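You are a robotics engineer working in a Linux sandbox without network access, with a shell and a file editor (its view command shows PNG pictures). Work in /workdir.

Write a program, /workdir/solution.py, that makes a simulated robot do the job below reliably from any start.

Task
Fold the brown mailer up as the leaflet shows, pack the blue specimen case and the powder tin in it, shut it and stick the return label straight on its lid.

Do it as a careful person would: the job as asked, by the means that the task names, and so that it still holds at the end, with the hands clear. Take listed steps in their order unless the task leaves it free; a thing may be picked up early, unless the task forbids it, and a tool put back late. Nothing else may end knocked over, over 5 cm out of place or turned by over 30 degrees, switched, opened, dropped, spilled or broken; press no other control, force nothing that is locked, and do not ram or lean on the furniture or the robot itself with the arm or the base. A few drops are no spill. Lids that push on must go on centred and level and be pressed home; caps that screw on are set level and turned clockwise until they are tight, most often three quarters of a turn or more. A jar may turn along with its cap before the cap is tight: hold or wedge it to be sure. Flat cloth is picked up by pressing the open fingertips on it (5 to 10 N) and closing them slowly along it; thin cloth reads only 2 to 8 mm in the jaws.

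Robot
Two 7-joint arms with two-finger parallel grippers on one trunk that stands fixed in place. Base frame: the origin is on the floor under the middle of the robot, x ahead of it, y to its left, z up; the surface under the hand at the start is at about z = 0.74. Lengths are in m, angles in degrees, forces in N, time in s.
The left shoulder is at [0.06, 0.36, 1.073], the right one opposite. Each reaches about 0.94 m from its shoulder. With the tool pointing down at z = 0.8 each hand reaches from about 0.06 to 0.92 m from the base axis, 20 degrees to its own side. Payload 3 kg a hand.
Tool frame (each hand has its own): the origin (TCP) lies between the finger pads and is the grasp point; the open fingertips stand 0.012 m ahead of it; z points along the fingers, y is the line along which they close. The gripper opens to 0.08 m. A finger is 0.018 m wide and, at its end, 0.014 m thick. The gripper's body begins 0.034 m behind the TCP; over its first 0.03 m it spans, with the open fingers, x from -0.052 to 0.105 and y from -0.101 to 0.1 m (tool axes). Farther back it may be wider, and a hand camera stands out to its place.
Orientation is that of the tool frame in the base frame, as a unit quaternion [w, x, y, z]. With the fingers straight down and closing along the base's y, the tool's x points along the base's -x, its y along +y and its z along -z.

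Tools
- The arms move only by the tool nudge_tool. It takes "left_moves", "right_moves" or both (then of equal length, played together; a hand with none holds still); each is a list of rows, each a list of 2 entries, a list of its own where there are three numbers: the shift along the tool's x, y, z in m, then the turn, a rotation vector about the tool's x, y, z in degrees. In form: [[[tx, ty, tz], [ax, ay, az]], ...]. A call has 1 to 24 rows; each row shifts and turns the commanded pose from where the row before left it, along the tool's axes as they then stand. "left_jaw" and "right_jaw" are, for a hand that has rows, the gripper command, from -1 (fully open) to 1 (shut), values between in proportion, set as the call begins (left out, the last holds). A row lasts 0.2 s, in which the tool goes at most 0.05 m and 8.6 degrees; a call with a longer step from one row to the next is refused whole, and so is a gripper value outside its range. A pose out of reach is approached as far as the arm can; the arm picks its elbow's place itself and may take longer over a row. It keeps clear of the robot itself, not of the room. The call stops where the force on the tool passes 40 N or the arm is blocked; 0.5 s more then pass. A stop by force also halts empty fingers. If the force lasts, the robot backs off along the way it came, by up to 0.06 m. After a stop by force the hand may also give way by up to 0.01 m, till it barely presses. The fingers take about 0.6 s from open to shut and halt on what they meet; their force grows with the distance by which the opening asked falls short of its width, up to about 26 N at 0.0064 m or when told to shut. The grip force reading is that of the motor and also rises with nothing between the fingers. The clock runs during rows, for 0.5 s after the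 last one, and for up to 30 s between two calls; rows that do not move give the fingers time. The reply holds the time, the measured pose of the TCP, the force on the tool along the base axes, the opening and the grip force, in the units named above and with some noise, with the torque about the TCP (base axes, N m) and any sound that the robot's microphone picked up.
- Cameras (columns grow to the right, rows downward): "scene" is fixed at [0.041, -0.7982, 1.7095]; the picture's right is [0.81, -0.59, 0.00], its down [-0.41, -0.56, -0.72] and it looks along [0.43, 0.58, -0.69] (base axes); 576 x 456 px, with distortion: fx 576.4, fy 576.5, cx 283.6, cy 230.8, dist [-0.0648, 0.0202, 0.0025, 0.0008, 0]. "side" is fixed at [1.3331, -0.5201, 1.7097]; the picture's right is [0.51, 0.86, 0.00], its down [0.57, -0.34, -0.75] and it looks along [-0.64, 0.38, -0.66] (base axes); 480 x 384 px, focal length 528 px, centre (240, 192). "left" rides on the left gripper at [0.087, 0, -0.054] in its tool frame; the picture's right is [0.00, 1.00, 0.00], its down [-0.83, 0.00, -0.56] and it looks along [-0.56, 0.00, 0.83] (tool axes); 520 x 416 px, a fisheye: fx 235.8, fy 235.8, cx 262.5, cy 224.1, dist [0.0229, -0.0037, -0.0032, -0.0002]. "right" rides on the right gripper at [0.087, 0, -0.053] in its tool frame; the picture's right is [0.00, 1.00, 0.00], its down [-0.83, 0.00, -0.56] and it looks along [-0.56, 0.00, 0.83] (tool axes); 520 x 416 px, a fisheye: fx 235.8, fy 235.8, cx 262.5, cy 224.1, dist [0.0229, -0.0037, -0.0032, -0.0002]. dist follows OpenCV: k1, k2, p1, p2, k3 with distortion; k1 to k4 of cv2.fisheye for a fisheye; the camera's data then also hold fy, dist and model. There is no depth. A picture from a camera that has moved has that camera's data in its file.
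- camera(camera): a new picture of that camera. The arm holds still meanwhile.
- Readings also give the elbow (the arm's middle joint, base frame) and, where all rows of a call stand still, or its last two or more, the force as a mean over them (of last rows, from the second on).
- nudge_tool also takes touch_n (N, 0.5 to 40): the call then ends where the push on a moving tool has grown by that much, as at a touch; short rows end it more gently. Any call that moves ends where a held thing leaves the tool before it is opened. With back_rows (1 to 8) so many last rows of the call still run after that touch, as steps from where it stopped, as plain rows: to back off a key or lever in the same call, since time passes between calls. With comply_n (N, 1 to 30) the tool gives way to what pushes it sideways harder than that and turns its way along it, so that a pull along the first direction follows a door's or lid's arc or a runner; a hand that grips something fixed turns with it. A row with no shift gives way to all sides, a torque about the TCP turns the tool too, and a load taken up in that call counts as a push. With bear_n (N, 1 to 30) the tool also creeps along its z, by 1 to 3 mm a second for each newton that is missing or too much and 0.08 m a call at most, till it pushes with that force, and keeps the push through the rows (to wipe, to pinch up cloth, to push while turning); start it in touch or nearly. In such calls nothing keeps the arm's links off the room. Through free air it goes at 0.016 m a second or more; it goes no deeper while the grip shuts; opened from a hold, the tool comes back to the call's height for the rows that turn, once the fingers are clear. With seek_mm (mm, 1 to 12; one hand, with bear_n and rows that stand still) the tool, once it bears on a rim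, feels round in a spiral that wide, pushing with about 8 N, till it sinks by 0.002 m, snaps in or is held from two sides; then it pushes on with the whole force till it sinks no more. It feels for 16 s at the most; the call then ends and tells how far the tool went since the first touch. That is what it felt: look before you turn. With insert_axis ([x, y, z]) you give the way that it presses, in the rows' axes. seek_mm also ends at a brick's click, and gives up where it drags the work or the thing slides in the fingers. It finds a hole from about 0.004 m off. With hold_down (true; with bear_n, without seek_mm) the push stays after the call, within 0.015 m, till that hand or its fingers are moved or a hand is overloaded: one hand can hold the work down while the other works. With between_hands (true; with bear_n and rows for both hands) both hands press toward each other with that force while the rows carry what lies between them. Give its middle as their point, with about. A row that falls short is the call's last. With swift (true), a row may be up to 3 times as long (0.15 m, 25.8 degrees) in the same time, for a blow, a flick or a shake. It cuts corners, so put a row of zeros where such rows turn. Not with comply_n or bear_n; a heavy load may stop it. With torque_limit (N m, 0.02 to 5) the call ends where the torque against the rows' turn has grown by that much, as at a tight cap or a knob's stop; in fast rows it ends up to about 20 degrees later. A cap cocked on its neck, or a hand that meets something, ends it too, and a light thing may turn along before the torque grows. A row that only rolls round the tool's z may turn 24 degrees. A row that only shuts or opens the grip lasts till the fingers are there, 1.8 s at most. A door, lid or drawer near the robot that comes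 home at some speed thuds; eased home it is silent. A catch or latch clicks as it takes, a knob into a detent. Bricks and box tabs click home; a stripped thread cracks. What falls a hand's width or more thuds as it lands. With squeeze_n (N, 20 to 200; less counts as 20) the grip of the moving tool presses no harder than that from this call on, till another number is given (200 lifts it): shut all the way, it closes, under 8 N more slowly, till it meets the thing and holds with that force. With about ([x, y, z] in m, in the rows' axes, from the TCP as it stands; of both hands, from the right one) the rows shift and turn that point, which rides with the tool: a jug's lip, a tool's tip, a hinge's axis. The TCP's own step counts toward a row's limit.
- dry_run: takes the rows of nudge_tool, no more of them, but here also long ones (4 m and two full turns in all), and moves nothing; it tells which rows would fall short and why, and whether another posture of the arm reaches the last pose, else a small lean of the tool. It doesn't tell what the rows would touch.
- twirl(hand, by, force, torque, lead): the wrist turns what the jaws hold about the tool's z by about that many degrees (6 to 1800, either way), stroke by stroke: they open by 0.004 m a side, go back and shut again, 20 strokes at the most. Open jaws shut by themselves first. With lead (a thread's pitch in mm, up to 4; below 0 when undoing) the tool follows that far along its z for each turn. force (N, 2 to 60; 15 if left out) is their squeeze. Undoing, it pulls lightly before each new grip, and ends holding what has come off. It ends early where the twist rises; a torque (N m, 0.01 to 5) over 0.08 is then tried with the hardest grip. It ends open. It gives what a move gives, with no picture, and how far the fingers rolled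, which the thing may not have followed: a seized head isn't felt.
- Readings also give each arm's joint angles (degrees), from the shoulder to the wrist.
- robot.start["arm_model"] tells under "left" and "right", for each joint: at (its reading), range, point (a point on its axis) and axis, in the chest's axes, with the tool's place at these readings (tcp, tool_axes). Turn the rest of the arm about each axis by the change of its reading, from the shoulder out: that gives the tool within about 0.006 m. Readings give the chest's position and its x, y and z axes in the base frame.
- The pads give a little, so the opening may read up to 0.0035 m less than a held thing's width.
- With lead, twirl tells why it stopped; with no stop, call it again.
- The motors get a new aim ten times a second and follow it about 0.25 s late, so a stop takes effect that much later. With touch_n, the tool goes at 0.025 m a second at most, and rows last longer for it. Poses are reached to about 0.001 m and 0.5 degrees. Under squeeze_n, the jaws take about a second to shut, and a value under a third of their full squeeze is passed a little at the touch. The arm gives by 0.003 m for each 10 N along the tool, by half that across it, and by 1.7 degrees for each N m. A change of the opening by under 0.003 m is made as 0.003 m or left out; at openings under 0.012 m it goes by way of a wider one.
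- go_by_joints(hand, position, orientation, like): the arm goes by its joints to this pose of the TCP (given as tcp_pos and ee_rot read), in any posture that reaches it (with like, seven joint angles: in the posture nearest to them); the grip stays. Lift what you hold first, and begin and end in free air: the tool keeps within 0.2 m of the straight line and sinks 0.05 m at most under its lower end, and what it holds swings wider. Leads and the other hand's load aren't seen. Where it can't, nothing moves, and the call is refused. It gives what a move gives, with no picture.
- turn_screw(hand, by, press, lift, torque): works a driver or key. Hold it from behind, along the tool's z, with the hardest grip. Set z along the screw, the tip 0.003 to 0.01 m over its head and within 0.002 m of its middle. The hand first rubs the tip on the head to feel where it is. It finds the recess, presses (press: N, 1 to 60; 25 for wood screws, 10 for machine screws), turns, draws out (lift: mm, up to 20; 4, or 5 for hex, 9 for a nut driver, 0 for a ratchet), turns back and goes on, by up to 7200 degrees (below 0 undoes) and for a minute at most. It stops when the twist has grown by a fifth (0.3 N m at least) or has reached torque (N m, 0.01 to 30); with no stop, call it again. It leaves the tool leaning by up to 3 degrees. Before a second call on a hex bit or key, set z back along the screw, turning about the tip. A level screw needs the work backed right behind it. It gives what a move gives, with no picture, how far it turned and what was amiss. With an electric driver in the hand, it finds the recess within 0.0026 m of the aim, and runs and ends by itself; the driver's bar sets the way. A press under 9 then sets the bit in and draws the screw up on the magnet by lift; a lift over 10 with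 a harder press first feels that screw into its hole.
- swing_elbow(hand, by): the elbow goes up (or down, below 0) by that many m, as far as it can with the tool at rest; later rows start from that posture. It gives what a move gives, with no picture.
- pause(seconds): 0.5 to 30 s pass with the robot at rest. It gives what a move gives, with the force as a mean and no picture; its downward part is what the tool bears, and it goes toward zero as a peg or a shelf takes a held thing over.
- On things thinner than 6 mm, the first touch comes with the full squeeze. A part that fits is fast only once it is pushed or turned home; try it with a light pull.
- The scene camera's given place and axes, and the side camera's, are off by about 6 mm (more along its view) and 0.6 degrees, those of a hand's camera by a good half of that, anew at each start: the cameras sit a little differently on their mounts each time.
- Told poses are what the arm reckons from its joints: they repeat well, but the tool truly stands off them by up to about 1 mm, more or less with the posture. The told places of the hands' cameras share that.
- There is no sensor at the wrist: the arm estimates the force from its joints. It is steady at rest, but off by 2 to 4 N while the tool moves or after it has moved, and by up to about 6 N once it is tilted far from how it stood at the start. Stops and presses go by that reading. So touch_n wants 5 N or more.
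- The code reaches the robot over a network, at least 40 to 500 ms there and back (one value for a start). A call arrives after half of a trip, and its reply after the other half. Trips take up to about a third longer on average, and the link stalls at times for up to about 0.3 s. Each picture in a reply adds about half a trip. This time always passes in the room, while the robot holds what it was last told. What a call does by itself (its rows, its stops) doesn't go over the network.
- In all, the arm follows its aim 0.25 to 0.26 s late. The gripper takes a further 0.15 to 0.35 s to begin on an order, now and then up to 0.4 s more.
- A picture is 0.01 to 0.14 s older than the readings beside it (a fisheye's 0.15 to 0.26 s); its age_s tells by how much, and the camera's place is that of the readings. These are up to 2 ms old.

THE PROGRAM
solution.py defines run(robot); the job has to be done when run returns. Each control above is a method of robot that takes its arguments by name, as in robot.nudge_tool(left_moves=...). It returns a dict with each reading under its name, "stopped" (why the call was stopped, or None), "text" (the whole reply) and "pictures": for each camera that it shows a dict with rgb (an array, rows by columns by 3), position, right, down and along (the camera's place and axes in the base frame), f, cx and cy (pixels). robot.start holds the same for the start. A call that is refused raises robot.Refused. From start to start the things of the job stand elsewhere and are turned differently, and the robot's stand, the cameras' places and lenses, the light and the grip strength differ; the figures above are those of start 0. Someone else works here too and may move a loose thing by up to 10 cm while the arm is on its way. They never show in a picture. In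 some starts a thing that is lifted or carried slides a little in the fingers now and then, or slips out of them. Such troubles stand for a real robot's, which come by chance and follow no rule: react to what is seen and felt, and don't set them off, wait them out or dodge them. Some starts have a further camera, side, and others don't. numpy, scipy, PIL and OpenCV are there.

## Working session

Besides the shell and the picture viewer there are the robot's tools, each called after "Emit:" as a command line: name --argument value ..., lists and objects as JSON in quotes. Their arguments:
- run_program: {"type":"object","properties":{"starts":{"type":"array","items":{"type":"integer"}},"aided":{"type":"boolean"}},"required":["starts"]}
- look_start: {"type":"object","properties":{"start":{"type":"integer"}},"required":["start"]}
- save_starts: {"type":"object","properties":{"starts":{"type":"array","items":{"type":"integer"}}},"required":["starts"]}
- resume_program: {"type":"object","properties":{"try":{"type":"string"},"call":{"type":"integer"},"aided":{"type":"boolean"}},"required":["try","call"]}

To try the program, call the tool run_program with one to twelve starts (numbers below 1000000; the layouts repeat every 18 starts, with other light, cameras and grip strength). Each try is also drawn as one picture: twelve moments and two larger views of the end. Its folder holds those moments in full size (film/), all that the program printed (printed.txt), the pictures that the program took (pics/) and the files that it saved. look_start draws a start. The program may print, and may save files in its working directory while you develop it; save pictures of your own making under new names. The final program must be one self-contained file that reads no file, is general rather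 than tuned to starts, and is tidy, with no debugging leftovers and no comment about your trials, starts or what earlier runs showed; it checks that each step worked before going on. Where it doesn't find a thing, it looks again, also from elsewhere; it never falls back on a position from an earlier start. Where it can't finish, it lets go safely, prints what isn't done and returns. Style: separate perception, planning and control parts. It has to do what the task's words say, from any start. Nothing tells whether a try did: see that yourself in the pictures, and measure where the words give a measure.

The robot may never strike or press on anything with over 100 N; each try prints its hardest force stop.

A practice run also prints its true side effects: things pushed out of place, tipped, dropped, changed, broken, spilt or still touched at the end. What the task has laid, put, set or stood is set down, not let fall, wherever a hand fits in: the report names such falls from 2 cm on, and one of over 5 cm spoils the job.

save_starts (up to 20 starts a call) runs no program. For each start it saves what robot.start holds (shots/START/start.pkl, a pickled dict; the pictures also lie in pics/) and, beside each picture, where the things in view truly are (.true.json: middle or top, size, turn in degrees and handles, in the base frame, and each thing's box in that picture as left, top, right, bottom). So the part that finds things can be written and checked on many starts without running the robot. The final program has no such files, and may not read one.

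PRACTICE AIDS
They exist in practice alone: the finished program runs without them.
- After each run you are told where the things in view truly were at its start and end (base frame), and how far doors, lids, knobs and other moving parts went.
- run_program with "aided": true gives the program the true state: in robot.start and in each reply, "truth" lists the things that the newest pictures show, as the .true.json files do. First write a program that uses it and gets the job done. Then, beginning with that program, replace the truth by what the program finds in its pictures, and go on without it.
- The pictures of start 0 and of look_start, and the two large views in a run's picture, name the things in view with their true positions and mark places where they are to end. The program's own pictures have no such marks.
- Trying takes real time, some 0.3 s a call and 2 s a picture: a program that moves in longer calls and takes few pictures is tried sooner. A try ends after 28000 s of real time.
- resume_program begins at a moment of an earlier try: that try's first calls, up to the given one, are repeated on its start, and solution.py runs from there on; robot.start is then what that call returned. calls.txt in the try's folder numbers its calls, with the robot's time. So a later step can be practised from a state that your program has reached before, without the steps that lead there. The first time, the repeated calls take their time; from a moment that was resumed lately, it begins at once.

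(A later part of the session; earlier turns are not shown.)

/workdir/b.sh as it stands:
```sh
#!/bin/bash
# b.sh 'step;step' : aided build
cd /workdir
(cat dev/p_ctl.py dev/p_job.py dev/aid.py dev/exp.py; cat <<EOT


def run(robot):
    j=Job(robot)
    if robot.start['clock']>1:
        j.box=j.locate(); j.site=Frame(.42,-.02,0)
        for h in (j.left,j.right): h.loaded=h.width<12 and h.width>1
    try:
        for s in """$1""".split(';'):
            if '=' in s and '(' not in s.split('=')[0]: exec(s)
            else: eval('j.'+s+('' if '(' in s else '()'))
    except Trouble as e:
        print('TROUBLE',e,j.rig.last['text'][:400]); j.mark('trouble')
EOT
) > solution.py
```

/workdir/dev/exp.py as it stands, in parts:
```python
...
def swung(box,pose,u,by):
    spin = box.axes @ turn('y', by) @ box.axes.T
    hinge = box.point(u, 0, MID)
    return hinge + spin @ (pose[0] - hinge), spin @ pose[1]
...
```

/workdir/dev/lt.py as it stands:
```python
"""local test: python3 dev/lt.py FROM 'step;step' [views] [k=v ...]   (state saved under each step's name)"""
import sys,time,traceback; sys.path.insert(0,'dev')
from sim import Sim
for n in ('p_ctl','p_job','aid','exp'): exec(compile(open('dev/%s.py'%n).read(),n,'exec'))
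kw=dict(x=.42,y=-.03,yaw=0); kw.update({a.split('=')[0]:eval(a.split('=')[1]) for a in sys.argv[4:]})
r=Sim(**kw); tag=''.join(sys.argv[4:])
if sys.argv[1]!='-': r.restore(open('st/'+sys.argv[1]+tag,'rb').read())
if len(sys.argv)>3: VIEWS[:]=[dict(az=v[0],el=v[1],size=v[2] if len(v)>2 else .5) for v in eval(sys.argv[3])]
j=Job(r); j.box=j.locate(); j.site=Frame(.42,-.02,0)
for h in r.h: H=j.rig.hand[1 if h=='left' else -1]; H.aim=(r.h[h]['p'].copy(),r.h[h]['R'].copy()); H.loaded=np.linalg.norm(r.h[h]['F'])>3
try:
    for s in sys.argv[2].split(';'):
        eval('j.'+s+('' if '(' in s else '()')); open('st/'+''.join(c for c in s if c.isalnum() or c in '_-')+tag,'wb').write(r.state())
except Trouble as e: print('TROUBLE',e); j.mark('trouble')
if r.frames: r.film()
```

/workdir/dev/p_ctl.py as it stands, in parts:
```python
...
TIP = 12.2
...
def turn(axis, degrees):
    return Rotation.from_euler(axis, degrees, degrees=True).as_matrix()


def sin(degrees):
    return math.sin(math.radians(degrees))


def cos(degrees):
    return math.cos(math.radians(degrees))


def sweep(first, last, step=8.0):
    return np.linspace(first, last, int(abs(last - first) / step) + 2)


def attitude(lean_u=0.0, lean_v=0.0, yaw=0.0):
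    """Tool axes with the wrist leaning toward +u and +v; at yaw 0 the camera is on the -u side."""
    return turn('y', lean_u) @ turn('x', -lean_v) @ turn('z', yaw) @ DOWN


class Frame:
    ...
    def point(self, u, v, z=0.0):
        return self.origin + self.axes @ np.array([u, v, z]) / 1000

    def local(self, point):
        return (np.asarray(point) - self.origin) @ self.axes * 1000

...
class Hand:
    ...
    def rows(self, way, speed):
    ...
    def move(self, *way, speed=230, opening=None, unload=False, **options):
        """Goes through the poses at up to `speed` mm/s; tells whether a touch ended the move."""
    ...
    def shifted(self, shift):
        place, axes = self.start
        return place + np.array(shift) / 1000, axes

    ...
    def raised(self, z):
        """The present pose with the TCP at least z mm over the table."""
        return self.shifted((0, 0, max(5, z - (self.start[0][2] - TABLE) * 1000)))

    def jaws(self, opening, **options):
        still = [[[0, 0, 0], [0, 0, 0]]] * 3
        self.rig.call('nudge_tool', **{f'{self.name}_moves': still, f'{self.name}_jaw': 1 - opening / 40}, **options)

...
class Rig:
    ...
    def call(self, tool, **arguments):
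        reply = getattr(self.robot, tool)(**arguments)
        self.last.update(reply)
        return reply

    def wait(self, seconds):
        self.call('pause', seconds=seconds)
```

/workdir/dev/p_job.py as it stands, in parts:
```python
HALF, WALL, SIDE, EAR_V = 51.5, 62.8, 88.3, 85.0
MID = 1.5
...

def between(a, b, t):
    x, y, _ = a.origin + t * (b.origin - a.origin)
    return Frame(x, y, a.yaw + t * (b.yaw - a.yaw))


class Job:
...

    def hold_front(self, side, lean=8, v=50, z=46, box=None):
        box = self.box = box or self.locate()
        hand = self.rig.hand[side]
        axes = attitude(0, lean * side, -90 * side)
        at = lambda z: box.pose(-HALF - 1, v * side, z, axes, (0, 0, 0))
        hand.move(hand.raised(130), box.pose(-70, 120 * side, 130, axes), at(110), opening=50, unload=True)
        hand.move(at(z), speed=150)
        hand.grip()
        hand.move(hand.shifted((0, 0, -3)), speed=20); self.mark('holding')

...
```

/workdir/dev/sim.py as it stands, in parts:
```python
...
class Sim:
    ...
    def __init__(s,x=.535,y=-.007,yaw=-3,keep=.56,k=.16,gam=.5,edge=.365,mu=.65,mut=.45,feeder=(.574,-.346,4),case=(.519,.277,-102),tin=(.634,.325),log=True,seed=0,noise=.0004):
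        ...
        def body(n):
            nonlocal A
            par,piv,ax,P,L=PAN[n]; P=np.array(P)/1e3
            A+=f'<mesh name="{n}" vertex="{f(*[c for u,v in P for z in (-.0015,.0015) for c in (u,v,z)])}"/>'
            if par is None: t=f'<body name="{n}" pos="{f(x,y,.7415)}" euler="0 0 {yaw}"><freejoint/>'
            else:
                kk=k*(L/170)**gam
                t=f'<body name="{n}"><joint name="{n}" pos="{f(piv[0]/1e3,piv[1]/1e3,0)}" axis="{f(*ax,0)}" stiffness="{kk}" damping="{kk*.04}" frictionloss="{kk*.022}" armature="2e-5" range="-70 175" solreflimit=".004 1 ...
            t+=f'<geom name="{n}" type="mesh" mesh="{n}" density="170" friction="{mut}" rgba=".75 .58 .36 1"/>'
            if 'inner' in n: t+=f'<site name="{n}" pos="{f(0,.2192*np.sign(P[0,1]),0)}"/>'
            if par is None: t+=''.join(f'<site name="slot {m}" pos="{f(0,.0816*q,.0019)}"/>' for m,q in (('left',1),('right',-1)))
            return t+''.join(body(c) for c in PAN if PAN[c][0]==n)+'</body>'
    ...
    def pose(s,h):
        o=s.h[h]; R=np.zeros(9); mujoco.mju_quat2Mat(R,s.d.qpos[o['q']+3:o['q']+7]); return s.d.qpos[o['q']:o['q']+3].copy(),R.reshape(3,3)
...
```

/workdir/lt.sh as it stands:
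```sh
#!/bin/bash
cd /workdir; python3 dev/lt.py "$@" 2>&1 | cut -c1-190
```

Emit:
resume_program --try "030_start0" --call 103 --aided true

```text
start 0: the program ran to its end; ended at 270 s after 65 calls; force stops 0; side effects: parcel right front ear is still touched; parcel left front ear is still touched; parcel left back ear is still touched; picture: runs/032_start0/film.png
truly, at the start (base frame, m): brown mailer middle [0.535, -0.007, 0.741], turned -93.0 degrees; blue specimen case middle [0.519, 0.277, 0.749], turned -102.0 degrees; brown mailer inside top [0.539, -0.007, 0.743], turned -93.0 degrees; powder tin middle [0.634, 0.325, 0.749], turned -96.0 degrees; return label middle [0.531, -0.348, 0.816], turned -86.0 degrees; brown mailer right wall top middle [0.526, -0.162, 0.741], turned to -0.0 degrees (shut 90.0, open 0.0); brown mailer right outer wall middle [0.528, -0.127, 0.741], turned to -0.0 degrees (shut 90.0, open 0.0); brown mailer right inner wall middle [0.524, -0.196, 0.741], turned to -0.0 degrees (shut 90.0, open 0.0); brown mailer right front ear middle [0.447, -0.11, 0.741], turned to -0.0 degrees (shut 90.0, open 0.0); brown mailer right back ear middle [0.61, -0.119, 0.741], turned to 0.0 degrees (shut 90.0, open 0.0); label feeder middle [0.574, -0.346, 0.777], turned -86.0 degrees; brown mailer left inner wall middle [0.545, 0.181, 0.741], turned to -0.0 degrees (shut 90.0, open 0.0); brown mailer front wall middle [0.452, -0.002, 0.741], turned to 0.0 degrees (shut 90.0, open 0.0); brown mailer back wall middle [0.618, -0.012, 0.741], turned to -0.0 degrees (shut 90.0, open 0.0); brown mailer left wall top middle [0.543, 0.147, 0.741], turned to -0.0 degrees (shut 90.0, open 0.0); brown mailer right lid wing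 middle [0.693, -0.116, 0.741], turned to 0.0 degrees (shut 90.0, open 0.0)
truly, at the end (base frame, m): brown mailer middle [0.431, -0.009, 0.741], turned -90.0 degrees; blue specimen case middle [0.519, 0.277, 0.749], turned -102.0 degrees; brown mailer inside top [0.435, -0.009, 0.743], turned -90.0 degrees; powder tin middle [0.634, 0.325, 0.749], turned -96.0 degrees; return label middle [0.531, -0.348, 0.816], turned -86.0 degrees; brown mailer right front ear middle [0.404, -0.098, 0.77], turned to 79.7 degrees (shut 90.0, open 0.0); brown mailer right back ear middle [0.462, -0.103, 0.771], turned to 66.1 degrees (shut 90.0, open 0.0); brown mailer right outer wall middle [0.432, -0.129, 0.741], turned to 0.0 degrees (shut 90.0, open 0.0); brown mailer left front ear middle [0.401, 0.067, 0.771], turned to 112.4 degrees (shut 90.0, open 0.0); brown mailer left back ear middle [0.459, 0.075, 0.771], turned to 92.4 degrees (shut 90.0, open 0.0); brown mailer right wall top middle [0.432, -0.164, 0.742], turned to 1.4 degrees (shut 90.0, open 0.0); brown mailer left lid wing middle [0.482, 0.091, 0.854], turned to -0.2 degrees (shut 90.0, open 0.0); brown mailer left outer wall middle [0.43, 0.111, 0.742], turned to 0.2 degrees (shut 90.0, open 0.0); brown mailer front wall middle [0.381, -0.009, 0.773], turned to 92.8 degrees (shut 90.0, open 0.0); brown mailer right lid wing middle [0.483, -0.109, 0.854], turned to 0.1 degrees (shut 90.0, open 0.0); brown mailer right inner wall middle [0.432, -0.198, 0.746], turned to 7.0 degrees (shut 90.0, open 0.0)
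truly, parts that move: brown mailer right wall top turns from 90 (shut) to 0 (open) degrees: -0 at the start, -0 to 1.4 on the way, 1.4 at the end; brown mailer right outer wall turns from 90 (shut) to 0 (open) degrees: -0 at the start, -0 to 44.7 on the way, 0 at the end; brown mailer right inner wall turns from 90 (shut) to 0 (open) degrees: -0 at the start, -0 to 7 on the way, 7 at the end; brown mailer right front ear turns from 90 (shut) to 0 (open) degrees: -0 at the start, -0 to 86.4 on the way, 79.7 at the end; brown mailer right back ear turns from 90 (shut) to 0 (open) degrees: 0 at the start, 0 to 66.9 on the way, 66.1 at the end; brown mailer left inner wall turns from 90 (shut) to 0 (open) degrees: -0 at the start, -0 to 0.1 on the way, 0.1 at the end; brown mailer front wall turns from 90 (shut) to 0 (open) degrees: 0 at the start, 0 to 92.8 on the way, 92.8 at the end; brown mailer back wall turns from 90 (shut) to 0 (open) degrees: -0 at the start, -0 to 91.1 on the way, 91.1 at the end
lt 0 rfe=86 fw=88 row=44 lfe=85 rbe=67 F [-2  2  3] [ 0 -2  7] w 79.8 2.9
behind   t213 [0.43, -0.021, 0.741] 0.6 tilt 0 rfe=86 fw=88 lfe=85 row=44 rbe=67 F [-2  2  3] [ 0 -1  6] w 79.8 2.9
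60       t216 [0.43, -0.021, 0.742] 0.6 tilt 0 lfe=85 rfe=86 fw=88 lbe=58 row=39 rbe=67 F [-1  3  4] [-1 -2  7] w 80.1 2.9
top      t221 [0.43, -0.021, 0.741] 0.6 tilt 0 lfe=85 rfe=86 fw=88 lbe=121 row=39 rbe=67 bw=74 F [0 3 3] [-1 -2  7] w 79.8 2.9
back ear t224 [0.43, -0.021, 0.741] 1.0 tilt 0 rfe=86 fw=88 row=39 rbe=67 lfe=85 lbe=68 F [0 3 2] [ 0 -2  7] w 79.8 2.9
near     t228 [0.43, -0.021, 0.741] 0.6 tilt 0 rfe=86 lbe=68 fw=88 lfe=85 row=39 rbe=67 bw=72 F [-2  2  6] [-1  0  7] w 48.9 2.9
touch    t230 [0.43, -0.021, 0.742] 1.0 tilt 0 rfe=86 lbe=68 fw=88 lfe=85 row=39 rbe=67 bw=72 F [-2  1  7] [ 0 -1  1] w 48.9 2.9
[14.2 91.9 73.2]
drag     t236 [0.43, -0.021, 0.742] 1.0 tilt 0 rfe=86 lfe=84 lbe=68 fw=87 row=15 rbe=65 bw=87 F [ 2  1 14] [-1 -2  0] w 48.4 2.9
[-1.1 92.  70.5]
press    t239 [0.43, -0.021, 0.742] 1.0 tilt 0 rfe=86 lfe=84 lbe=68 fw=88 row=15 rbe=66 bw=87 F [ 0  3 22] [ 0 -2  0] w 48.1 2.9
loose    t241 [0.43, -0.021, 0.741] 1.0 tilt 0 rfe=86 lfe=84 lbe=68 fw=87 row=15 rbe=66 bw=87 F [ 0  4 21] [0 0 0] w 48.6 39.8
half     t251 [0.433, -0.005, 0.741] 0.3 tilt 0 lfe=114 lbe=97 rfe=86 row=5 rbe=66 riw=7 fw=88 F [ 1  6 22] [ 2 -2  2] w 48.6 54.9
over     t253 [0.433, -0.005, 0.741] 0.3 tilt 0 lfe=114 rfe=86 lbe=97 rbe=66 row=5 fw=88 bw=91 F [ 1  6 22] [ 1 -1  4] w 48.6 54.9
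55       t255 [0.432, -0.006, 0.741] 0.3 tilt 0 rfe=86 lfe=114 lbe=97 rbe=66 row=5 fw=88 bw=91 F [ 2  4 21] [0 0 4] w 48.6 54.9
42       t257 [0.432, -0.006, 0.741] 0.3 tilt 0 rfe=86 lfe=114 rbe=66 lbe=97 row=5 fw=88 bw=91 F [ 1  5 20] [ 1 -1  2] w 48.6 54.9
28       t259 [0.432, -0.006, 0.741] 0.3 tilt 0 rfe=86 rbe=66 lfe=114 row=5 lbe=97 fw=88 riw=7 F [ 1  4 20] [0 0 2] w 48.6 41.9
18       t261 [0.432, -0.006, 0.741] 0.3 tilt 0 rfe=86 row=5 rbe=66 lfe=114 lbe=97 riw=7 fw=88 F [ 1  4 20] [0 1 1] w 48.4 27.8
10       t263 [0.432, -0.006, 0.741] 0.3 tilt 0 rfe=74 row=5 rbe=66 lfe=114 lbe=97 riw=7 fw=88 F [ 1  4 20] [0 1 1] w 48.6 17.9
pinch    t266 [0.431, -0.009, 0.742] 0.3 tilt 0 rfe=76 rbe=66 row=5 lfe=113 lbe=96 riw=7 fw=87 F [ 0  1 17] [1 6 1] w 48.6 6.0
taken
bear     t270 [0.431, -0.009, 0.741] 0.3 tilt 0 rfe=80 rbe=66 lfe=112 lbe=92 fw=93 riw=7 F [ 0  2 16] [ 5  6 23] w 47.6 4.7
.0002, 0.0002, 1.0732]
chest axes: [[1.0, 0.0, 0.0003], [0.0, 1.0, -0.0002], [-0.0003, 0.0002, 1.0]]
```

```bash
cd /workdir
sed -i 's/density="170" friction="{mut}" rgba=".75/density="170" friction=".62" rgba=".75/; s/f.friction="{mut}".)}/f'"'"'friction="{mut}" priority="1"'"'"')}/' dev/sim.py; grep -n "priority\|density" dev/sim.py | cut -c1-160
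cat >> dev/exp.py <<'EOF'
def _tuck(self,side,top=155,z=22,wall=66):
    box=self.box; hand=self.rig.hand[side]
    axes=attitude(-4,0,0)
    def at(fold,z=z,gap=0,radius=38):
        off=1.5+gap
        edge=40+14*np.clip((fold-70)/40,0,1)*0
        return box.pose(wall-radius*sin(fold)+off*cos(fold)-9,side*(EAR_V+radius*cos(fold)+off*sin(fold)),z,axes,(0,-side*(54-14*np.clip((fold-70)/40,0,1)),TIP))
    hand.move(hand.raised(110),at(60,100,10),opening=80)
    hand.move(at(60,z,10),speed=150); self.mark('by')
    hand.move(*[at(a) for a in sweep(60,120,10)],speed=100); self.mark('120')
    hand.move(*[at(a) for a in sweep(120,top,10)],speed=60); self.rig.wait(2); self.mark('top')
    hand.move(*[at(a) for a in sweep(top,85,15)],at(85,z,10),at(85,100,15),speed=150); self.mark('tucked')
Job.tuck=_tuck
EOF
./lt.sh A "tuck(-1)" "[(-150,35,.45),(-179,80,.4)]"
```

```text
36:            t+=f'<geom name="{n}" type="mesh" mesh="{n}" density="170" friction=".62" rgba=".75 .58 .36 1"/>'
58:{box('table',(edge*1e3,1300),(-900,900),(700,740),'.85 .85 .7 1',f'friction="{mut}" priority="1"')}
by         t108 [ 0.425 -0.018  0.742] -89.1 tilt 0.1 fw=90 bw=79 rfe=84 rbe=67 gap112
       front wall~L f 52.0, R back ear~R f 0.4
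120        t110 [ 0.427 -0.015  0.742] -86.6 tilt 0.1 fw=90 bw=71 rfe=84 rbe=135 rlw=22 gap53
       front wall~L f 53.4, R back ear~R f 2.6, R block~R lid wing 8.0, R f~R front ear 1.6
top        t113 [ 0.427 -0.015  0.742] -86.8 tilt 0.1 fw=90 bw=62 l=-3 rfe=84 rbe=162 rlw=18 gap49
       front wall~L f 52.1, R back ear~R f 3.3, R block~R lid wing 0.5
tucked     t115 [ 0.425 -0.017  0.742] -88.8 tilt 0.1 fw=90 bw=79 rfe=84 rbe=92 rlw=20 gap103
       front wall~L f 52.1, R block~R lid wing 0.3, R back ear~R f 2.7
```

View /workdir/v/a.png

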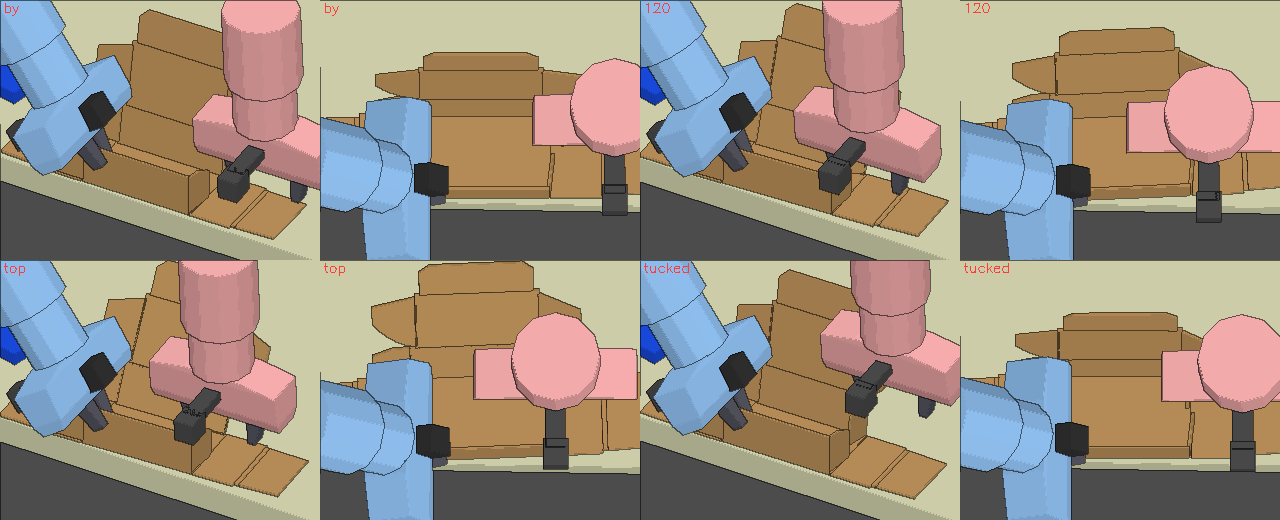

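```bash
cd /workdir; sed -i 's/axes=attitude(-4,0,0)/axes=attitude(-15,0,0)/; s/def _tuck(self,side,top=155,z=22,wall=66)/def _tuck(self,side,top=152,z=22,wall=65)/' dev/exp.py; ./lt.sh A "tuck(-1);lift(-1);let_go(1);hold(-1,4,56,52,2);ears(1);brace2;wrap" "[]" | grep -A1 -E "^(by|120|top|tucked|up|back|drag|press|half|over|pinch|bear|a click|TROU)"; grep -n "top\|back ear" runs/030_start0/printed.txt | cut -c1-60; awk '$2>143 && $2<150' runs/030_start0/calls.txt
```

```text
by         t108 [ 0.425 -0.018  0.742] -89.1 tilt 0.1 fw=90 bw=79 rfe=84 rbe=67 gap109
       front wall~L f 52.0, R back ear~R f 1.9
120        t110 [ 0.425 -0.017  0.742] -88.8 tilt 0.1 fw=90 bw=76 rfe=84 rbe=142 gap49
       front wall~L f 52.1, R back ear~R f 3.5
top        t113 [ 0.426 -0.017  0.742] -88.7 tilt 0.1 fw=90 bw=65 rfe=84 rbe=161 gap36
       front wall~L f 52.0, R back ear~R f 3.3
tucked     t115 [ 0.425 -0.017  0.742] -88.9 tilt 0.1 fw=90 bw=79 rfe=84 rbe=92 gap99
       front wall~L f 52.0, R back ear~R f 4.1
--
up         t130 [ 0.425 -0.018  0.742] -89.0 tilt 0.1 fw=78 bw=78 rfe=89 rbe=92 row=88 gap115
       front wall~L f 52.0, R f~R outer wall 2.1
back       t132 [ 0.425 -0.018  0.742] -89.3 tilt 0.1 fw=78 bw=79 rfe=84 rbe=92 row=49 gap262
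       front wall~L f 52.0, R f~R outer wall 1.5, R body~R inner wall 0.2
--
top        t168 [ 0.426 -0.019  0.743] -88.7 tilt 0.7 fw=86 bw=89 lfe=80 lbe=120 rfe=84 rbe=92 row=48 gap49
       front wall~R f 52.2, L back ear~L f 4.3, R cam~R inner wall 7.6, L body~L lid wing 5.0
back ear   t170 [ 0.425 -0.018  0.742] -87.7 tilt 0.1 fw=86 bw=78 lfe=80 lbe=69 rfe=84 rbe=92 row=47 gap159
       front wall~R f 52.2, L body~L lid wing 5.9, L back ear~L f 2.8, R cam~R inner wall 8.2
--
drag       t178 [ 0.425 -0.018  0.742] -87.6 tilt 0.1 fw=86 bw=91 lfe=77 lbe=68 rfe=84 rbe=92 row=48 gap88
       front wall~R f 52.1, L back ear~L f 14.4, R cam~R inner wall 5.7, L f~L front ear 9.3
--
press      t180 [ 0.425 -0.018  0.742] -87.5 tilt 0.1 fw=86 bw=90 lfe=76 lbe=68 rfe=84 rbe=92 row=48 gap88
       front wall~R f 52.1, L f~L front ear 13.6, L back ear~L f 10.8, R cam~R inner wall 4.5
--
half       t189 [ 0.425 -0.018  0.742] -87.3 tilt 0.1 fw=85 bw=89 lfe=76 lbe=66 rfe=89 rbe=91 row=87 rwt=13 riw=10 gap163
       L f~L front ear 20.2, L back ear~L f 11.8, R f~R inner wall 1.1
over       t191 [ 0.425 -0.018  0.742] -87.3 tilt 0.1 fw=86 bw=89 lfe=76 lbe=66 rfe=89 rbe=91 row=89 rwt=39 riw=28 gap123
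       L f~L front ear 14.8, L back ear~L f 11.1, R f~R inner wall 1.3, R f~R outer wall 1.7
--
pinch      t196 [ 0.425 -0.018  0.742] -87.4 tilt 0.6 fw=86 bw=89 lfe=78 lbe=67 rfe=90 rbe=90 row=90 rwt=79 riw=102 gap64
       L f~L front ear 12.1, L back ear~L f 11.9, R f~R inner wall 28.9, R f~R outer wall 26.7
a click
bear       t199 [ 0.425 -0.017  0.742] -87.8 tilt 0.1 fw=86 bw=89 lfe=76 lbe=66 rfe=90 rbe=90 row=89 rwt=89 riw=91 gap63
       L f~L front ear 17.3, L back ear~L f 12.8, R f~R outer wall 25.7, R f~R inner wall 29.0
8:top      t143 [0.431, -0.02, 0.742] 1.0 tilt 0 rfe=86 fw=9
9:back ear t146 [0.431, -0.02, 0.742] 1.0 tilt 0 fw=90 rfe=8
80 143.2 s pause
81 143.5 s camera
82 146.3 s nudge_tool
83 146.6 s camera
84 148.0 s nudge_tool
85 149.7 s nudge_tool
```

```bash
cd /workdir; python3 - <<'EOF'
s=open('dev/p_job.py').read()
a=s.index("    def hold_front(")
s=s[:a]+'''    def hold_front(self, side, lean=35, v=60, z=53, tilt=0):
        box = self.box = self.locate()
        hand = self.rig.hand[side]
        axes = attitude(-tilt, lean * side, -90 * side)
        grip = box.pose(-HALF - z * sin(tilt), v * side, z, axes, (0, 0, 0))
        above = grip[0] + box.axes @ (-.010, 0, .045), axes
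        hand.move(hand.raised(150), (above[0] + (0, 0, .05), axes), above, opening=50, unload=True)
        hand.move(grip, speed=150)
        hand.grip()
        hand.move(hand.shifted((0, 0, -3)), speed=20); self.mark('holding')

    def ears(self, side):
        box = self.box
        hand = self.rig.hand[side]
        axes = attitude(0, 45 * side, 90 * side)

        def at(end, fold, z, radius=38, gap=0):
            off = 1.5 + gap
            u = end * (HALF + (4 if end > 0 else 2) - radius * sin(fold) + off * cos(fold))
            v = side * (EAR_V + radius * cos(fold) + off * sin(fold))
            edge = 40 + 12 * (np.clip((fold - 70) / 40, 0, 1) if end > 0 else np.clip((110 - fold) / 40, 0, 1))
            return box.pose(u, v, z, axes, (9, -side * edge, TIP))
        hand.move(hand.raised(120), box.pose(-120, 190 * side, 130, axes), at(-1, 0, 50, 38, 25), opening=80, unload=True)
        way = lambda first, last: [at(-1, a, 35 + max(0, a - 90) * .3) for a in sweep(first, last, 10)]
        hand.move(at(-1, 0, 35, 38, 10), *way(0, 150), speed=100); self.rig.wait(2); self.mark('150')
        hand.move(*way(150, 90), box.pose(-30, 170 * side, 50, axes), at(1, 0, 21, 70, 20), at(1, 0, 21, 38, 20), speed=150)
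        hand.move(*[at(1, a, 21) for a in sweep(0, 110, 10)], speed=100); self.mark('110')
        hand.move(at(1, 90, 21), hand.shifted((0, 60 * side, 10)), hand.shifted((-20, 100 * side, 70)), speed=150); self.mark('ears')

    def tuck(self, side, top=155, wall=65):
        box = self.box
        hand = self.rig.hand[side]

        def at(fold, z=22, gap=0):
            off = 1.5 + gap
            return box.pose(wall - 38 * sin(fold) + off * cos(fold), side * (EAR_V + 38 * cos(fold) + off * sin(fold)), z,
                            attitude(-15, 0, 0), (9 * np.clip((90 - fold) / 25, -1, 1), -side * 56, TIP))
        hand.move(at(60, 100, 20), at(60, 60, 20), opening=80); self.mark('by')
        hand.move(at(60, gap=20), *[at(a) for a in sweep(60, top, 10)], speed=100); self.rig.wait(2); self.mark('top')
        hand.move(*[at(a) for a in sweep(top, 90, 15)], at(85, gap=15), at(85, 100, 25), speed=150); self.mark('tucked')

    def let_go(self, side):
        hand = self.rig.hand[side]
        hand.jaws(40)
        hand.move(hand.raised(120), hand.shifted((-20, 130 * side, 90)), unload=True)

    def lift_side(self, side, lean):
        box = self.box
        hand, holder = self.rig.hand[side], self.rig.hand[-side]
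        axes = attitude(0, 45 * side, 90 * side)
        at = lambda v, z: box.pose(-36, v * side, z, axes, (9, -side * 47, TIP))
        held = holder.start
        hand.move(hand.raised(120), at(236, 110), at(236, 60), opening=80)
        holder.move(*[swung(box, held, HALF, a) for a in (6, 12, 18, 24)], speed=100)
        hand.move(at(236, 18), at(202, 18), at(196, 45), speed=120); self.mark('under')
        holder.move(*[swung(box, held, HALF, a) for a in (18, 12, 6, 0)], swung(box, held, -HALF, -lean), speed=80)
        arc = lambda radius, first, last: [at(SIDE + radius * cos(a) + 1.5 * sin(a), radius * sin(a)) for a in sweep(first, last, 10)]
        hand.move(*arc(112, 25, 50), *arc(106, 55, 68), at(142, 72), at(145, 46), at(135, 32), speed=100); self.mark('low')
        hand.move(*arc(55, 36, 89), speed=70); self.rig.wait(1.5); self.mark('up')
        hand.move(at(140, 40), at(200, 70), at(220, 130), speed=150); self.mark('back')

    def brace(self, roll=0.5):
        hand = self.left
        box = self.box = self.locate()
        axes = attitude(roll, 88, 90)
        at = lambda u, v, z: box.pose(u, v, z, axes, (-9.2, 0, TIP))
        lean = 90 - self.angles['back wall']
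        corner = lambda lean: np.array([HALF + 60 * sin(lean) - 23 * cos(lean), 0, MID + 60 * cos(lean) + 23 * sin(lean)])
        u = corner(lean)[0] - 31
        hand.move(at(0, 190, 110), at(u, 130, 71), at(u, 80, 71), opening=45); self.mark('near')
        hand.move(at(u, 80, 58), speed=15, touch_n=6); self.mark('touch'); print(np.round(box.local(hand.pose[0]), 1))
        hand.loaded = True
        down = (hand.pose[1].T @ (0, 0, -1)).tolist()
        way = [hand.shifted(box.axes @ (corner(a) - corner(lean))) for a in np.linspace(lean, 0, 15)]
        still = [[[0, 0, 0], [0, 0, 0]]] * 3
        self.rig.call('nudge_tool', left_moves=still + hand.rows(way, 100) + still, bear_n=14, insert_axis=down); self.mark('drag')
        self.rig.call('nudge_tool', left_moves=still * 3, bear_n=22, insert_axis=down); self.mark('press'); print(np.round(box.local(hand.pose[0]), 1))

    def roll_side(self, side):
        box = self.box
        hand = self.rig.hand[side]
        at = lambda v, z, lean, opening: box.pose(-12, v * side, z, attitude(0, lean * side), (0, side * opening / 2, TIP))
        hand.move(hand.raised(150), at(255, 110, 45, 55), at(250, 45, 45, 55), opening=55)
        hand.move(at(130, 48, 45, 55), speed=100); self.mark('half')
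        hand.move(at(90, 48, 45, 55), speed=60); self.mark('over')
        before = 55
        for v, z, lean, opening in ((90.5, 42, 30, 55), (90.5, 34, 15, 42), (90.5, 28, 6, 28), (90.5, 26, 0, 18), (90.5, 26, 0, 10)):
            hand.move(at(v, z, lean, opening), opening=before, speed=40); self.mark(str(opening))
            before = opening
        hand.grip(); self.mark('pinch')
        self.rig.call('nudge_tool', **{hand.name + '_moves': [[[0, 0, 0], [0, 0, 0]]] * 15}, bear_n=25); self.mark('bear')
        hand.aim = None
        hand.jaws(30); self.mark('open')
        hand.move(hand.raised(130), unload=True); self.mark('rolled')

    def unbrace(self):
        hand = self.left
        hand.aim = None
        hand.move(hand.shifted((0, 0, 5)), hand.shifted((0, 70, 5)), hand.shifted((0, 110, 70)), unload=True, speed=120); self.mark('unbraced')
'''
s=s.replace('''def between(''','''def swung(box, pose, u, by):
    """A pose turned about the crease at u; above 0 it goes toward the lid."""
    spin = box.axes @ turn('y', by) @ box.axes.T
    hinge = box.point(u, 0, MID)
    return hinge + spin @ (pose[0] - hinge), spin @ pose[1]


def between(''')
open('dev/p_job.py','w').write(s)
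s=open('dev/aid.py').read()
s+='''_call=Rig.call
def _call2(self,tool,**k):
    r=_call(self,tool,**k)
    for l in r['text'].split('\\n'):
        if 'click' in l or 'sound' in l or 'thud' in l: print('   *',l[:150])
    return r
Rig.call=_call2
'''
open('dev/aid.py','w').write(s)
EOF
: > dev/exp.py; cp "st/front_wallx=.535yaw=-3" st/A
S="left.move(j.left.raised(130));hold_front(-1);ears(1);tuck(1);let_go(-1);hold_front(1);ears(-1);tuck(-1);lift_side(-1,8);let_go(1);hold_front(-1,0,35,50,2);brace;let_go(-1);roll_side(-1);unbrace;hold_front(-1,35,60,53,3);lift_side(1,0);roll_side(1);let_go(-1)"; ./lt.sh A "$S" "[]" | sed 's/front wall~[LR] f 5[0-9.]*,\?//' | grep -v '^ *$'; ./b.sh "$S"
```

```text
holding    t83 [ 0.425 -0.021  0.742] -89.1 tilt 0.1 fw=90 bw=79 gap188
150        t95 [ 0.424 -0.021  0.742] -88.4 tilt 0.1 fw=90 bw=79 lfe=146 gap83
        L f~L front ear 3.8
110        t101 [ 0.425 -0.022  0.742] -89.2 tilt 0.1 fw=90 bw=86 lfe=84 lbe=107 gap89
        L f~L front ear 3.0, L back ear~L f 3.2
ears       t103 [ 0.425 -0.022  0.742] -89.2 tilt 0.1 fw=90 bw=79 lfe=84 lbe=62 gap207
        L back ear~L f 2.6
by         t106 [ 0.425 -0.022  0.742] -89.2 tilt 0.1 fw=90 bw=79 lfe=84 lbe=62 gap127
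top        t110 [ 0.428 -0.024  0.742] -91.4 tilt 0.1 fw=90 bw=63 lfe=84 lbe=146 llw=27 gap54
        L back ear~L f 3.4, L block~L lid wing 8.1, lid~R body 0.9, R body~R lid wing 0.5
tucked     t113 [ 0.425 -0.022  0.742] -89.5 tilt 0.1 fw=90 bw=79 lfe=84 lbe=84 llw=27 gap119
        L back ear~L f 3.6
holding    t122 [ 0.427 -0.021  0.742] -88.9 tilt 0.1 fw=90 bw=79 lfe=84 lbe=84 llw=25 gap217
        front wall~L f 52.0, L body~L lid wing 0.1
150        t133 [ 0.426 -0.021  0.742] -89.6 tilt 0.1 fw=90 bw=79 lfe=84 lbe=84 llw=24 rfe=146 gap83
        L body~L lid wing 0.2, R f~R front ear 4.0
110        t140 [ 0.427 -0.02   0.742] -89.0 tilt 0.1 fw=90 bw=81 lfe=84 lbe=84 llw=23 rfe=83 rbe=107 gap89
        R f~R front ear 3.0, R back ear~R f 2.9, L body~L lid wing 0.3
ears       t142 [ 0.428 -0.02   0.742] -88.8 tilt 0.1 fw=90 bw=79 lfe=84 lbe=84 llw=24 rfe=83 rbe=62 gap207
        L body~L lid wing 0.1, R back ear~R f 2.2
by         t145 [ 0.428 -0.02   0.742] -88.9 tilt 0.1 fw=90 bw=79 lfe=84 lbe=84 llw=24 rfe=83 rbe=62 gap127
        L body~L lid wing 0.1
top        t149 [ 0.429 -0.019  0.742] -87.9 tilt 0.1 fw=90 bw=66 lfe=83 lbe=84 llw=24 rfe=83 rbe=153 gap53
        R back ear~R f 3.6, L body~L lid wing 0.8
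tucked     t152 [ 0.428 -0.019  0.742] -88.5 tilt 0.1 fw=90 bw=79 lfe=83 lbe=84 llw=24 rfe=83 rbe=88 gap119
        R back ear~R f 4.2
under      t158 [ 0.431 -0.02   0.762] -88.8 tilt 22.6 fw=91 bw=75 lfe=83 lbe=84 llw=24 rfe=83 rbe=88 row=8 rwt=6 riw=5 gap216
        L body~L lid wing 0.2, R f~R inner wall 0.6
low        t163 [ 0.427 -0.019  0.742] -88.7 tilt 0.1 fw=82 bw=79 lfe=83 lbe=84 llw=24 rfe=83 rbe=88 row=34 rwt=43 riw=-18 gap152
        R f~R inner wall 21.6, R body~R inner wall 18.4, R f~R outer wall 0.2
up         t166 [ 0.428 -0.019  0.742] -88.7 tilt 0.1 fw=82 bw=79 lfe=83 lbe=84 llw=24 rfe=88 rbe=88 row=85 rwt=43 riw=-16 gap118
        R f~R outer wall 2.1
back       t168 [ 0.427 -0.019  0.742] -88.8 tilt 0.1 fw=82 bw=79 lfe=83 lbe=84 llw=24 rfe=83 rbe=88 row=48 rwt=42 riw=-17 gap264
        R f~R outer wall 1.6
holding    t179 [ 0.427 -0.017  0.742] -88.6 tilt 0.1 fw=88 bw=79 lfe=83 lbe=84 llw=24 rfe=83 rbe=88 row=45 rwt=41 riw=-18 gap154
        R cam~R inner wall 2.4, front wall~R f 52.0
near       t186 [ 0.427 -0.017  0.742] -88.6 tilt 0.1 fw=88 bw=78 lfe=83 lbe=84 llw=24 rfe=83 rbe=88 row=45 rwt=41 riw=-18 gap65
        R cam~R inner wall 0.1, L f~L lid wing 0.1
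touch      t187 [ 0.427 -0.017  0.742] -88.6 tilt 0.1 fw=88 bw=79 lfe=83 lbe=84 llw=24 rfe=83 rbe=88 row=45 rwt=41 riw=-18 gap66
        R cam~R inner wall 0.1, L f~L lid wing 0.2, L back ear~L f 8.9
[ 9.  91.9 74.4]
drag       t191 [ 0.427 -0.017  0.742] -88.6 tilt 0.1 fw=88 bw=88 lfe=81 lbe=83 llw=24 rfe=83 rbe=88 row=45 rwt=41 riw=-18 gap66
        L back ear~L f 17.3, R cam~R inner wall 0.1, L f~L lid wing 2.1, L f~L front ear 9.2
press      t194 [ 0.427 -0.017  0.742] -88.6 tilt 0.1 fw=88 bw=88 lfe=80 lbe=82 llw=24 rfe=83 rbe=88 row=45 rwt=41 riw=-18 gap66
        L f~L front ear 13.6, L back ear~L f 14.0, R cam~R inner wall 0.1
[-2.3 92.3 71.9]
half       t202 [ 0.427 -0.017  0.742] -88.6 tilt 0.1 fw=87 bw=88 lfe=82 lbe=82 llw=24 rfe=87 rbe=88 row=75 rwt=56 riw=-6 gap163
        L f~L front ear 12.2, L back ear~L f 14.0, R cam~R inner wall 0.1, R f~R inner wall 0.8
over       t203 [ 0.427 -0.017  0.742] -88.7 tilt 0.1 fw=87 bw=88 lfe=82 lbe=82 llw=24 rfe=89 rbe=89 row=88 rwt=58 riw=6 gap123
       L f~L front ear 11.9, L back ear~L f 11.3, R f~R inner wall 1.3, R f~R outer wall 1.3
55         t204 [ 0.427 -0.017  0.742] -88.7 tilt 0.1 fw=87 bw=88 lfe=82 lbe=83 llw=24 rfe=89 rbe=89 row=88 rwt=60 riw=32 gap106
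       L f~L front ear 11.9, L back ear~L f 10.7, R f~R outer wall 2.1, R f~R inner wall 1.2
42         t205 [ 0.427 -0.017  0.742] -88.7 tilt 0.1 fw=87 bw=88 lfe=82 lbe=82 llw=24 rfe=88 rbe=89 row=82 rwt=57 riw=65 gap72
       L f~L front ear 12.0, L back ear~L f 10.9, R f~R inner wall 3.9, R f~R outer wall 0.5
28         t206 [ 0.427 -0.017  0.742] -88.8 tilt 0.1 fw=87 bw=88 lfe=82 lbe=82 llw=24 rfe=89 rbe=89 row=87 rwt=61 riw=84 gap62
       L f~L front ear 11.8, L back ear~L f 11.0, R f~R inner wall 7.5, R f~R outer wall 6.9
18         t206 [ 0.427 -0.017  0.742] -88.8 tilt 0.1 fw=87 bw=88 lfe=82 lbe=82 llw=24 rfe=89 rbe=89 row=89 rwt=75 riw=86 gap60
       L f~L front ear 11.5, L back ear~L f 10.9, R f~R inner wall 3.0
10         t207 [ 0.427 -0.017  0.742] -88.8 tilt 0.2 fw=87 bw=88 lfe=82 lbe=83 llw=24 rfe=90 rbe=90 row=89 rwt=75 riw=98 gap64
       L f~L front ear 11.6, L back ear~L f 10.9, R f~R inner wall 2.8
   * a click
pinch      t208 [ 0.427 -0.017  0.742] -88.8 tilt 0.4 fw=88 bw=88 lfe=83 lbe=83 llw=24 rfe=90 rbe=90 row=90 rwt=78 riw=102 gap64
       L f~L front ear 11.7, L back ear~L f 10.6, R f~R inner wall 28.2, R f~R outer wall 25.7
bear       t212 [ 0.427 -0.017  0.742] -89.0 tilt 0.1 fw=88 bw=88 lfe=81 lbe=82 llw=24 rfe=90 rbe=90 row=89 rwt=90 riw=90 gap63
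       L f~L front ear 13.4, L back ear~L f 12.0, R f~R outer wall 25.5, R f~R inner wall 30.6
open       t213 [ 0.427 -0.017  0.742] -89.0 tilt 0.1 fw=88 bw=88 lfe=81 lbe=82 llw=24 rfe=90 rbe=90 row=90 rwt=91 riw=89 gap63
       L f~L front ear 13.0, L back ear~L f 12.0, R f~R outer wall 23.9, R f~R inner wall 28.7, R body~R wall top 23.7
rolled     t214 [ 0.427 -0.017  0.742] -89.0 tilt 0.1 fw=88 bw=88 lfe=82 lbe=82 llw=24 rfe=90 rbe=90 row=90 rwt=88 riw=91 gap103
       L f~L front ear 11.6, L back ear~L f 10.7
unbraced   t216 [ 0.427 -0.017  0.742] -89.1 tilt 0.1 fw=88 bw=88 lfe=82 lbe=82 llw=24 rfe=90 rbe=90 row=90 rwt=88 riw=91 gap175
       L f~L front ear 6.8, L back ear~L f 5.7, L f~L lid wing 0.4
holding    t222 [ 0.427 -0.017  0.742] -89.1 tilt 0.1 fw=87 bw=88 lfe=82 lbe=82 llw=24 rfe=90 rbe=90 row=90 rwt=88 riw=91 gap232
under      t228 [ 0.431 -0.016  0.761] -89.2 tilt 22.6 fw=88 bw=88 lfe=82 lbe=82 llw=24 low=8 lwt=6 liw=5 rfe=90 rbe=90 row=90 rwt=88 riw=91 gap215
        L f~L inner wall 0.8
low        t232 [ 0.427 -0.018  0.742] -89.2 tilt 0.1 fw=87 bw=88 lfe=84 lbe=84 llw=24 low=35 lwt=37 liw=-10 rfe=90 rbe=90 row=90 rwt=88 riw=92 gap152
        L f~L inner wall 21.7, L body~L inner wall 19.7, L f~L outer wall 0.3
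up         t235 [ 0.427 -0.018  0.742] -89.3 tilt 0.1 fw=87 bw=87 l=-9 lfe=89 lbe=89 llw=40 low=86 liw=-27 rfe=90 rbe=90 row=90 rwt=88 riw=92 gap118
        L f~L outer wall 5.9, L body~L inner wall 0.5
back       t237 [ 0.427 -0.018  0.742] -89.4 tilt 0.1 fw=87 bw=87 lfe=84 lbe=84 llw=27 low=48 lwt=20 liw=-10 rfe=90 rbe=90 row=90 rwt=88 riw=92 gap264
        L f~L outer wall 2.5, L body~L inner wall 0.1
half       t242 [ 0.428 -0.018  0.742] -89.6 tilt 0.1 fw=87 bw=85 l=-19 lfe=90 lbe=90 llw=90 low=90 lwt=21 liw=-16 rfe=90 rbe=90 row=90 rwt=87 riw=92 gap128
        L f~L inner wall 5.0
over       t243 [ 0.428 -0.018  0.742] -89.5 tilt 0.1 fw=87 bw=85 l=-20 lfe=89 lbe=89 llw=84 low=87 lwt=46 liw=23 rfe=90 rbe=90 row=90 rwt=87 riw=93 gap90
        L f~L inner wall 10.5, L f~L outer wall 4.2
55         t244 [ 0.428 -0.018  0.742] -89.5 tilt 0.1 fw=87 bw=85 l=-7 lfe=89 lbe=89 llw=85 low=86 lwt=50 liw=44 rfe=90 rbe=90 row=90 rwt=86 riw=93 gap54
        L f~L outer wall 1.3, L f~L inner wall 1.1, L block~L lid wing 0.1
42         t245 [ 0.428 -0.018  0.742] -89.6 tilt 0.1 fw=87 bw=85 l=-5 lfe=88 lbe=88 llw=106 low=83 lwt=56 liw=67 rfe=90 rbe=90 row=90 rwt=86 riw=93 gap31
        L block~L lid wing 2.8, L f~L outer wall 0.3, L f~L inner wall 3.2
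28         t246 [ 0.428 -0.018  0.742] -89.6 tilt 0.1 fw=87 bw=85 l=-5 lfe=89 lbe=89 llw=116 low=87 lwt=55 liw=91 rfe=90 rbe=90 row=90 rwt=86 riw=93 gap28
        L block~L lid wing 3.7, L f~L inner wall 8.0
18         t247 [ 0.428 -0.018  0.742] -89.7 tilt 0.1 fw=87 bw=85 l=-4 lfe=89 lbe=89 llw=119 low=89 lwt=72 liw=91 rfe=90 rbe=90 row=90 rwt=86 riw=93 gap24
        L block~L lid wing 3.9, L f~L inner wall 3.0
10         t248 [ 0.428 -0.018  0.742] -89.7 tilt 0.1 fw=87 bw=85 l=-6 lfe=90 lbe=90 llw=110 low=89 lwt=81 liw=96 rfe=90 rbe=90 row=90 rwt=86 riw=93 gap28
        L block~L lid wing 2.9, L f~L inner wall 2.7, L lid wing~L link7 0.9
   * a click
pinch      t249 [ 0.428 -0.018  0.742] -89.6 tilt 0.1 fw=87 bw=85 l=-6 lfe=90 lbe=90 llw=114 low=89 lwt=82 liw=99 rfe=90 rbe=90 row=90 rwt=86 riw=93 gap27
        L block~L lid wing 3.2, L f~L inner wall 31.7, L f~L outer wall 24.6
bear       t252 [ 0.428 -0.018  0.742] -89.5 tilt 0.1 fw=87 bw=84 l=-9 lfe=90 lbe=89 llw=115 low=89 lwt=89 liw=92 rfe=90 rbe=90 row=90 rwt=86 riw=94 gap27
        L block~L lid wing 3.0, L f~L outer wall 25.0, L f~L inner wall 31.3, R f~R inner wall 0.9
open       t253 [ 0.428 -0.018  0.742] -89.5 tilt 0.1 fw=87 bw=85 l=-9 lfe=90 lbe=90 llw=113 low=90 lwt=90 liw=89 rfe=90 rbe=90 row=90 rwt=86 riw=93 gap28
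        L block~L lid wing 3.4, L f~L outer wall 22.3, L f~L inner wall 30.2, R f~R inner wall 0.7, L body~L wall top 12.9
rolled     t254 [ 0.427 -0.018  0.742] -89.2 tilt 0.1 fw=87 bw=85 l=-8 lfe=90 lbe=90 llw=85 low=90 lwt=87 liw=92 rfe=90 rbe=90 row=90 rwt=86 riw=93 gap47
        L block~L lid wing 3.1
```

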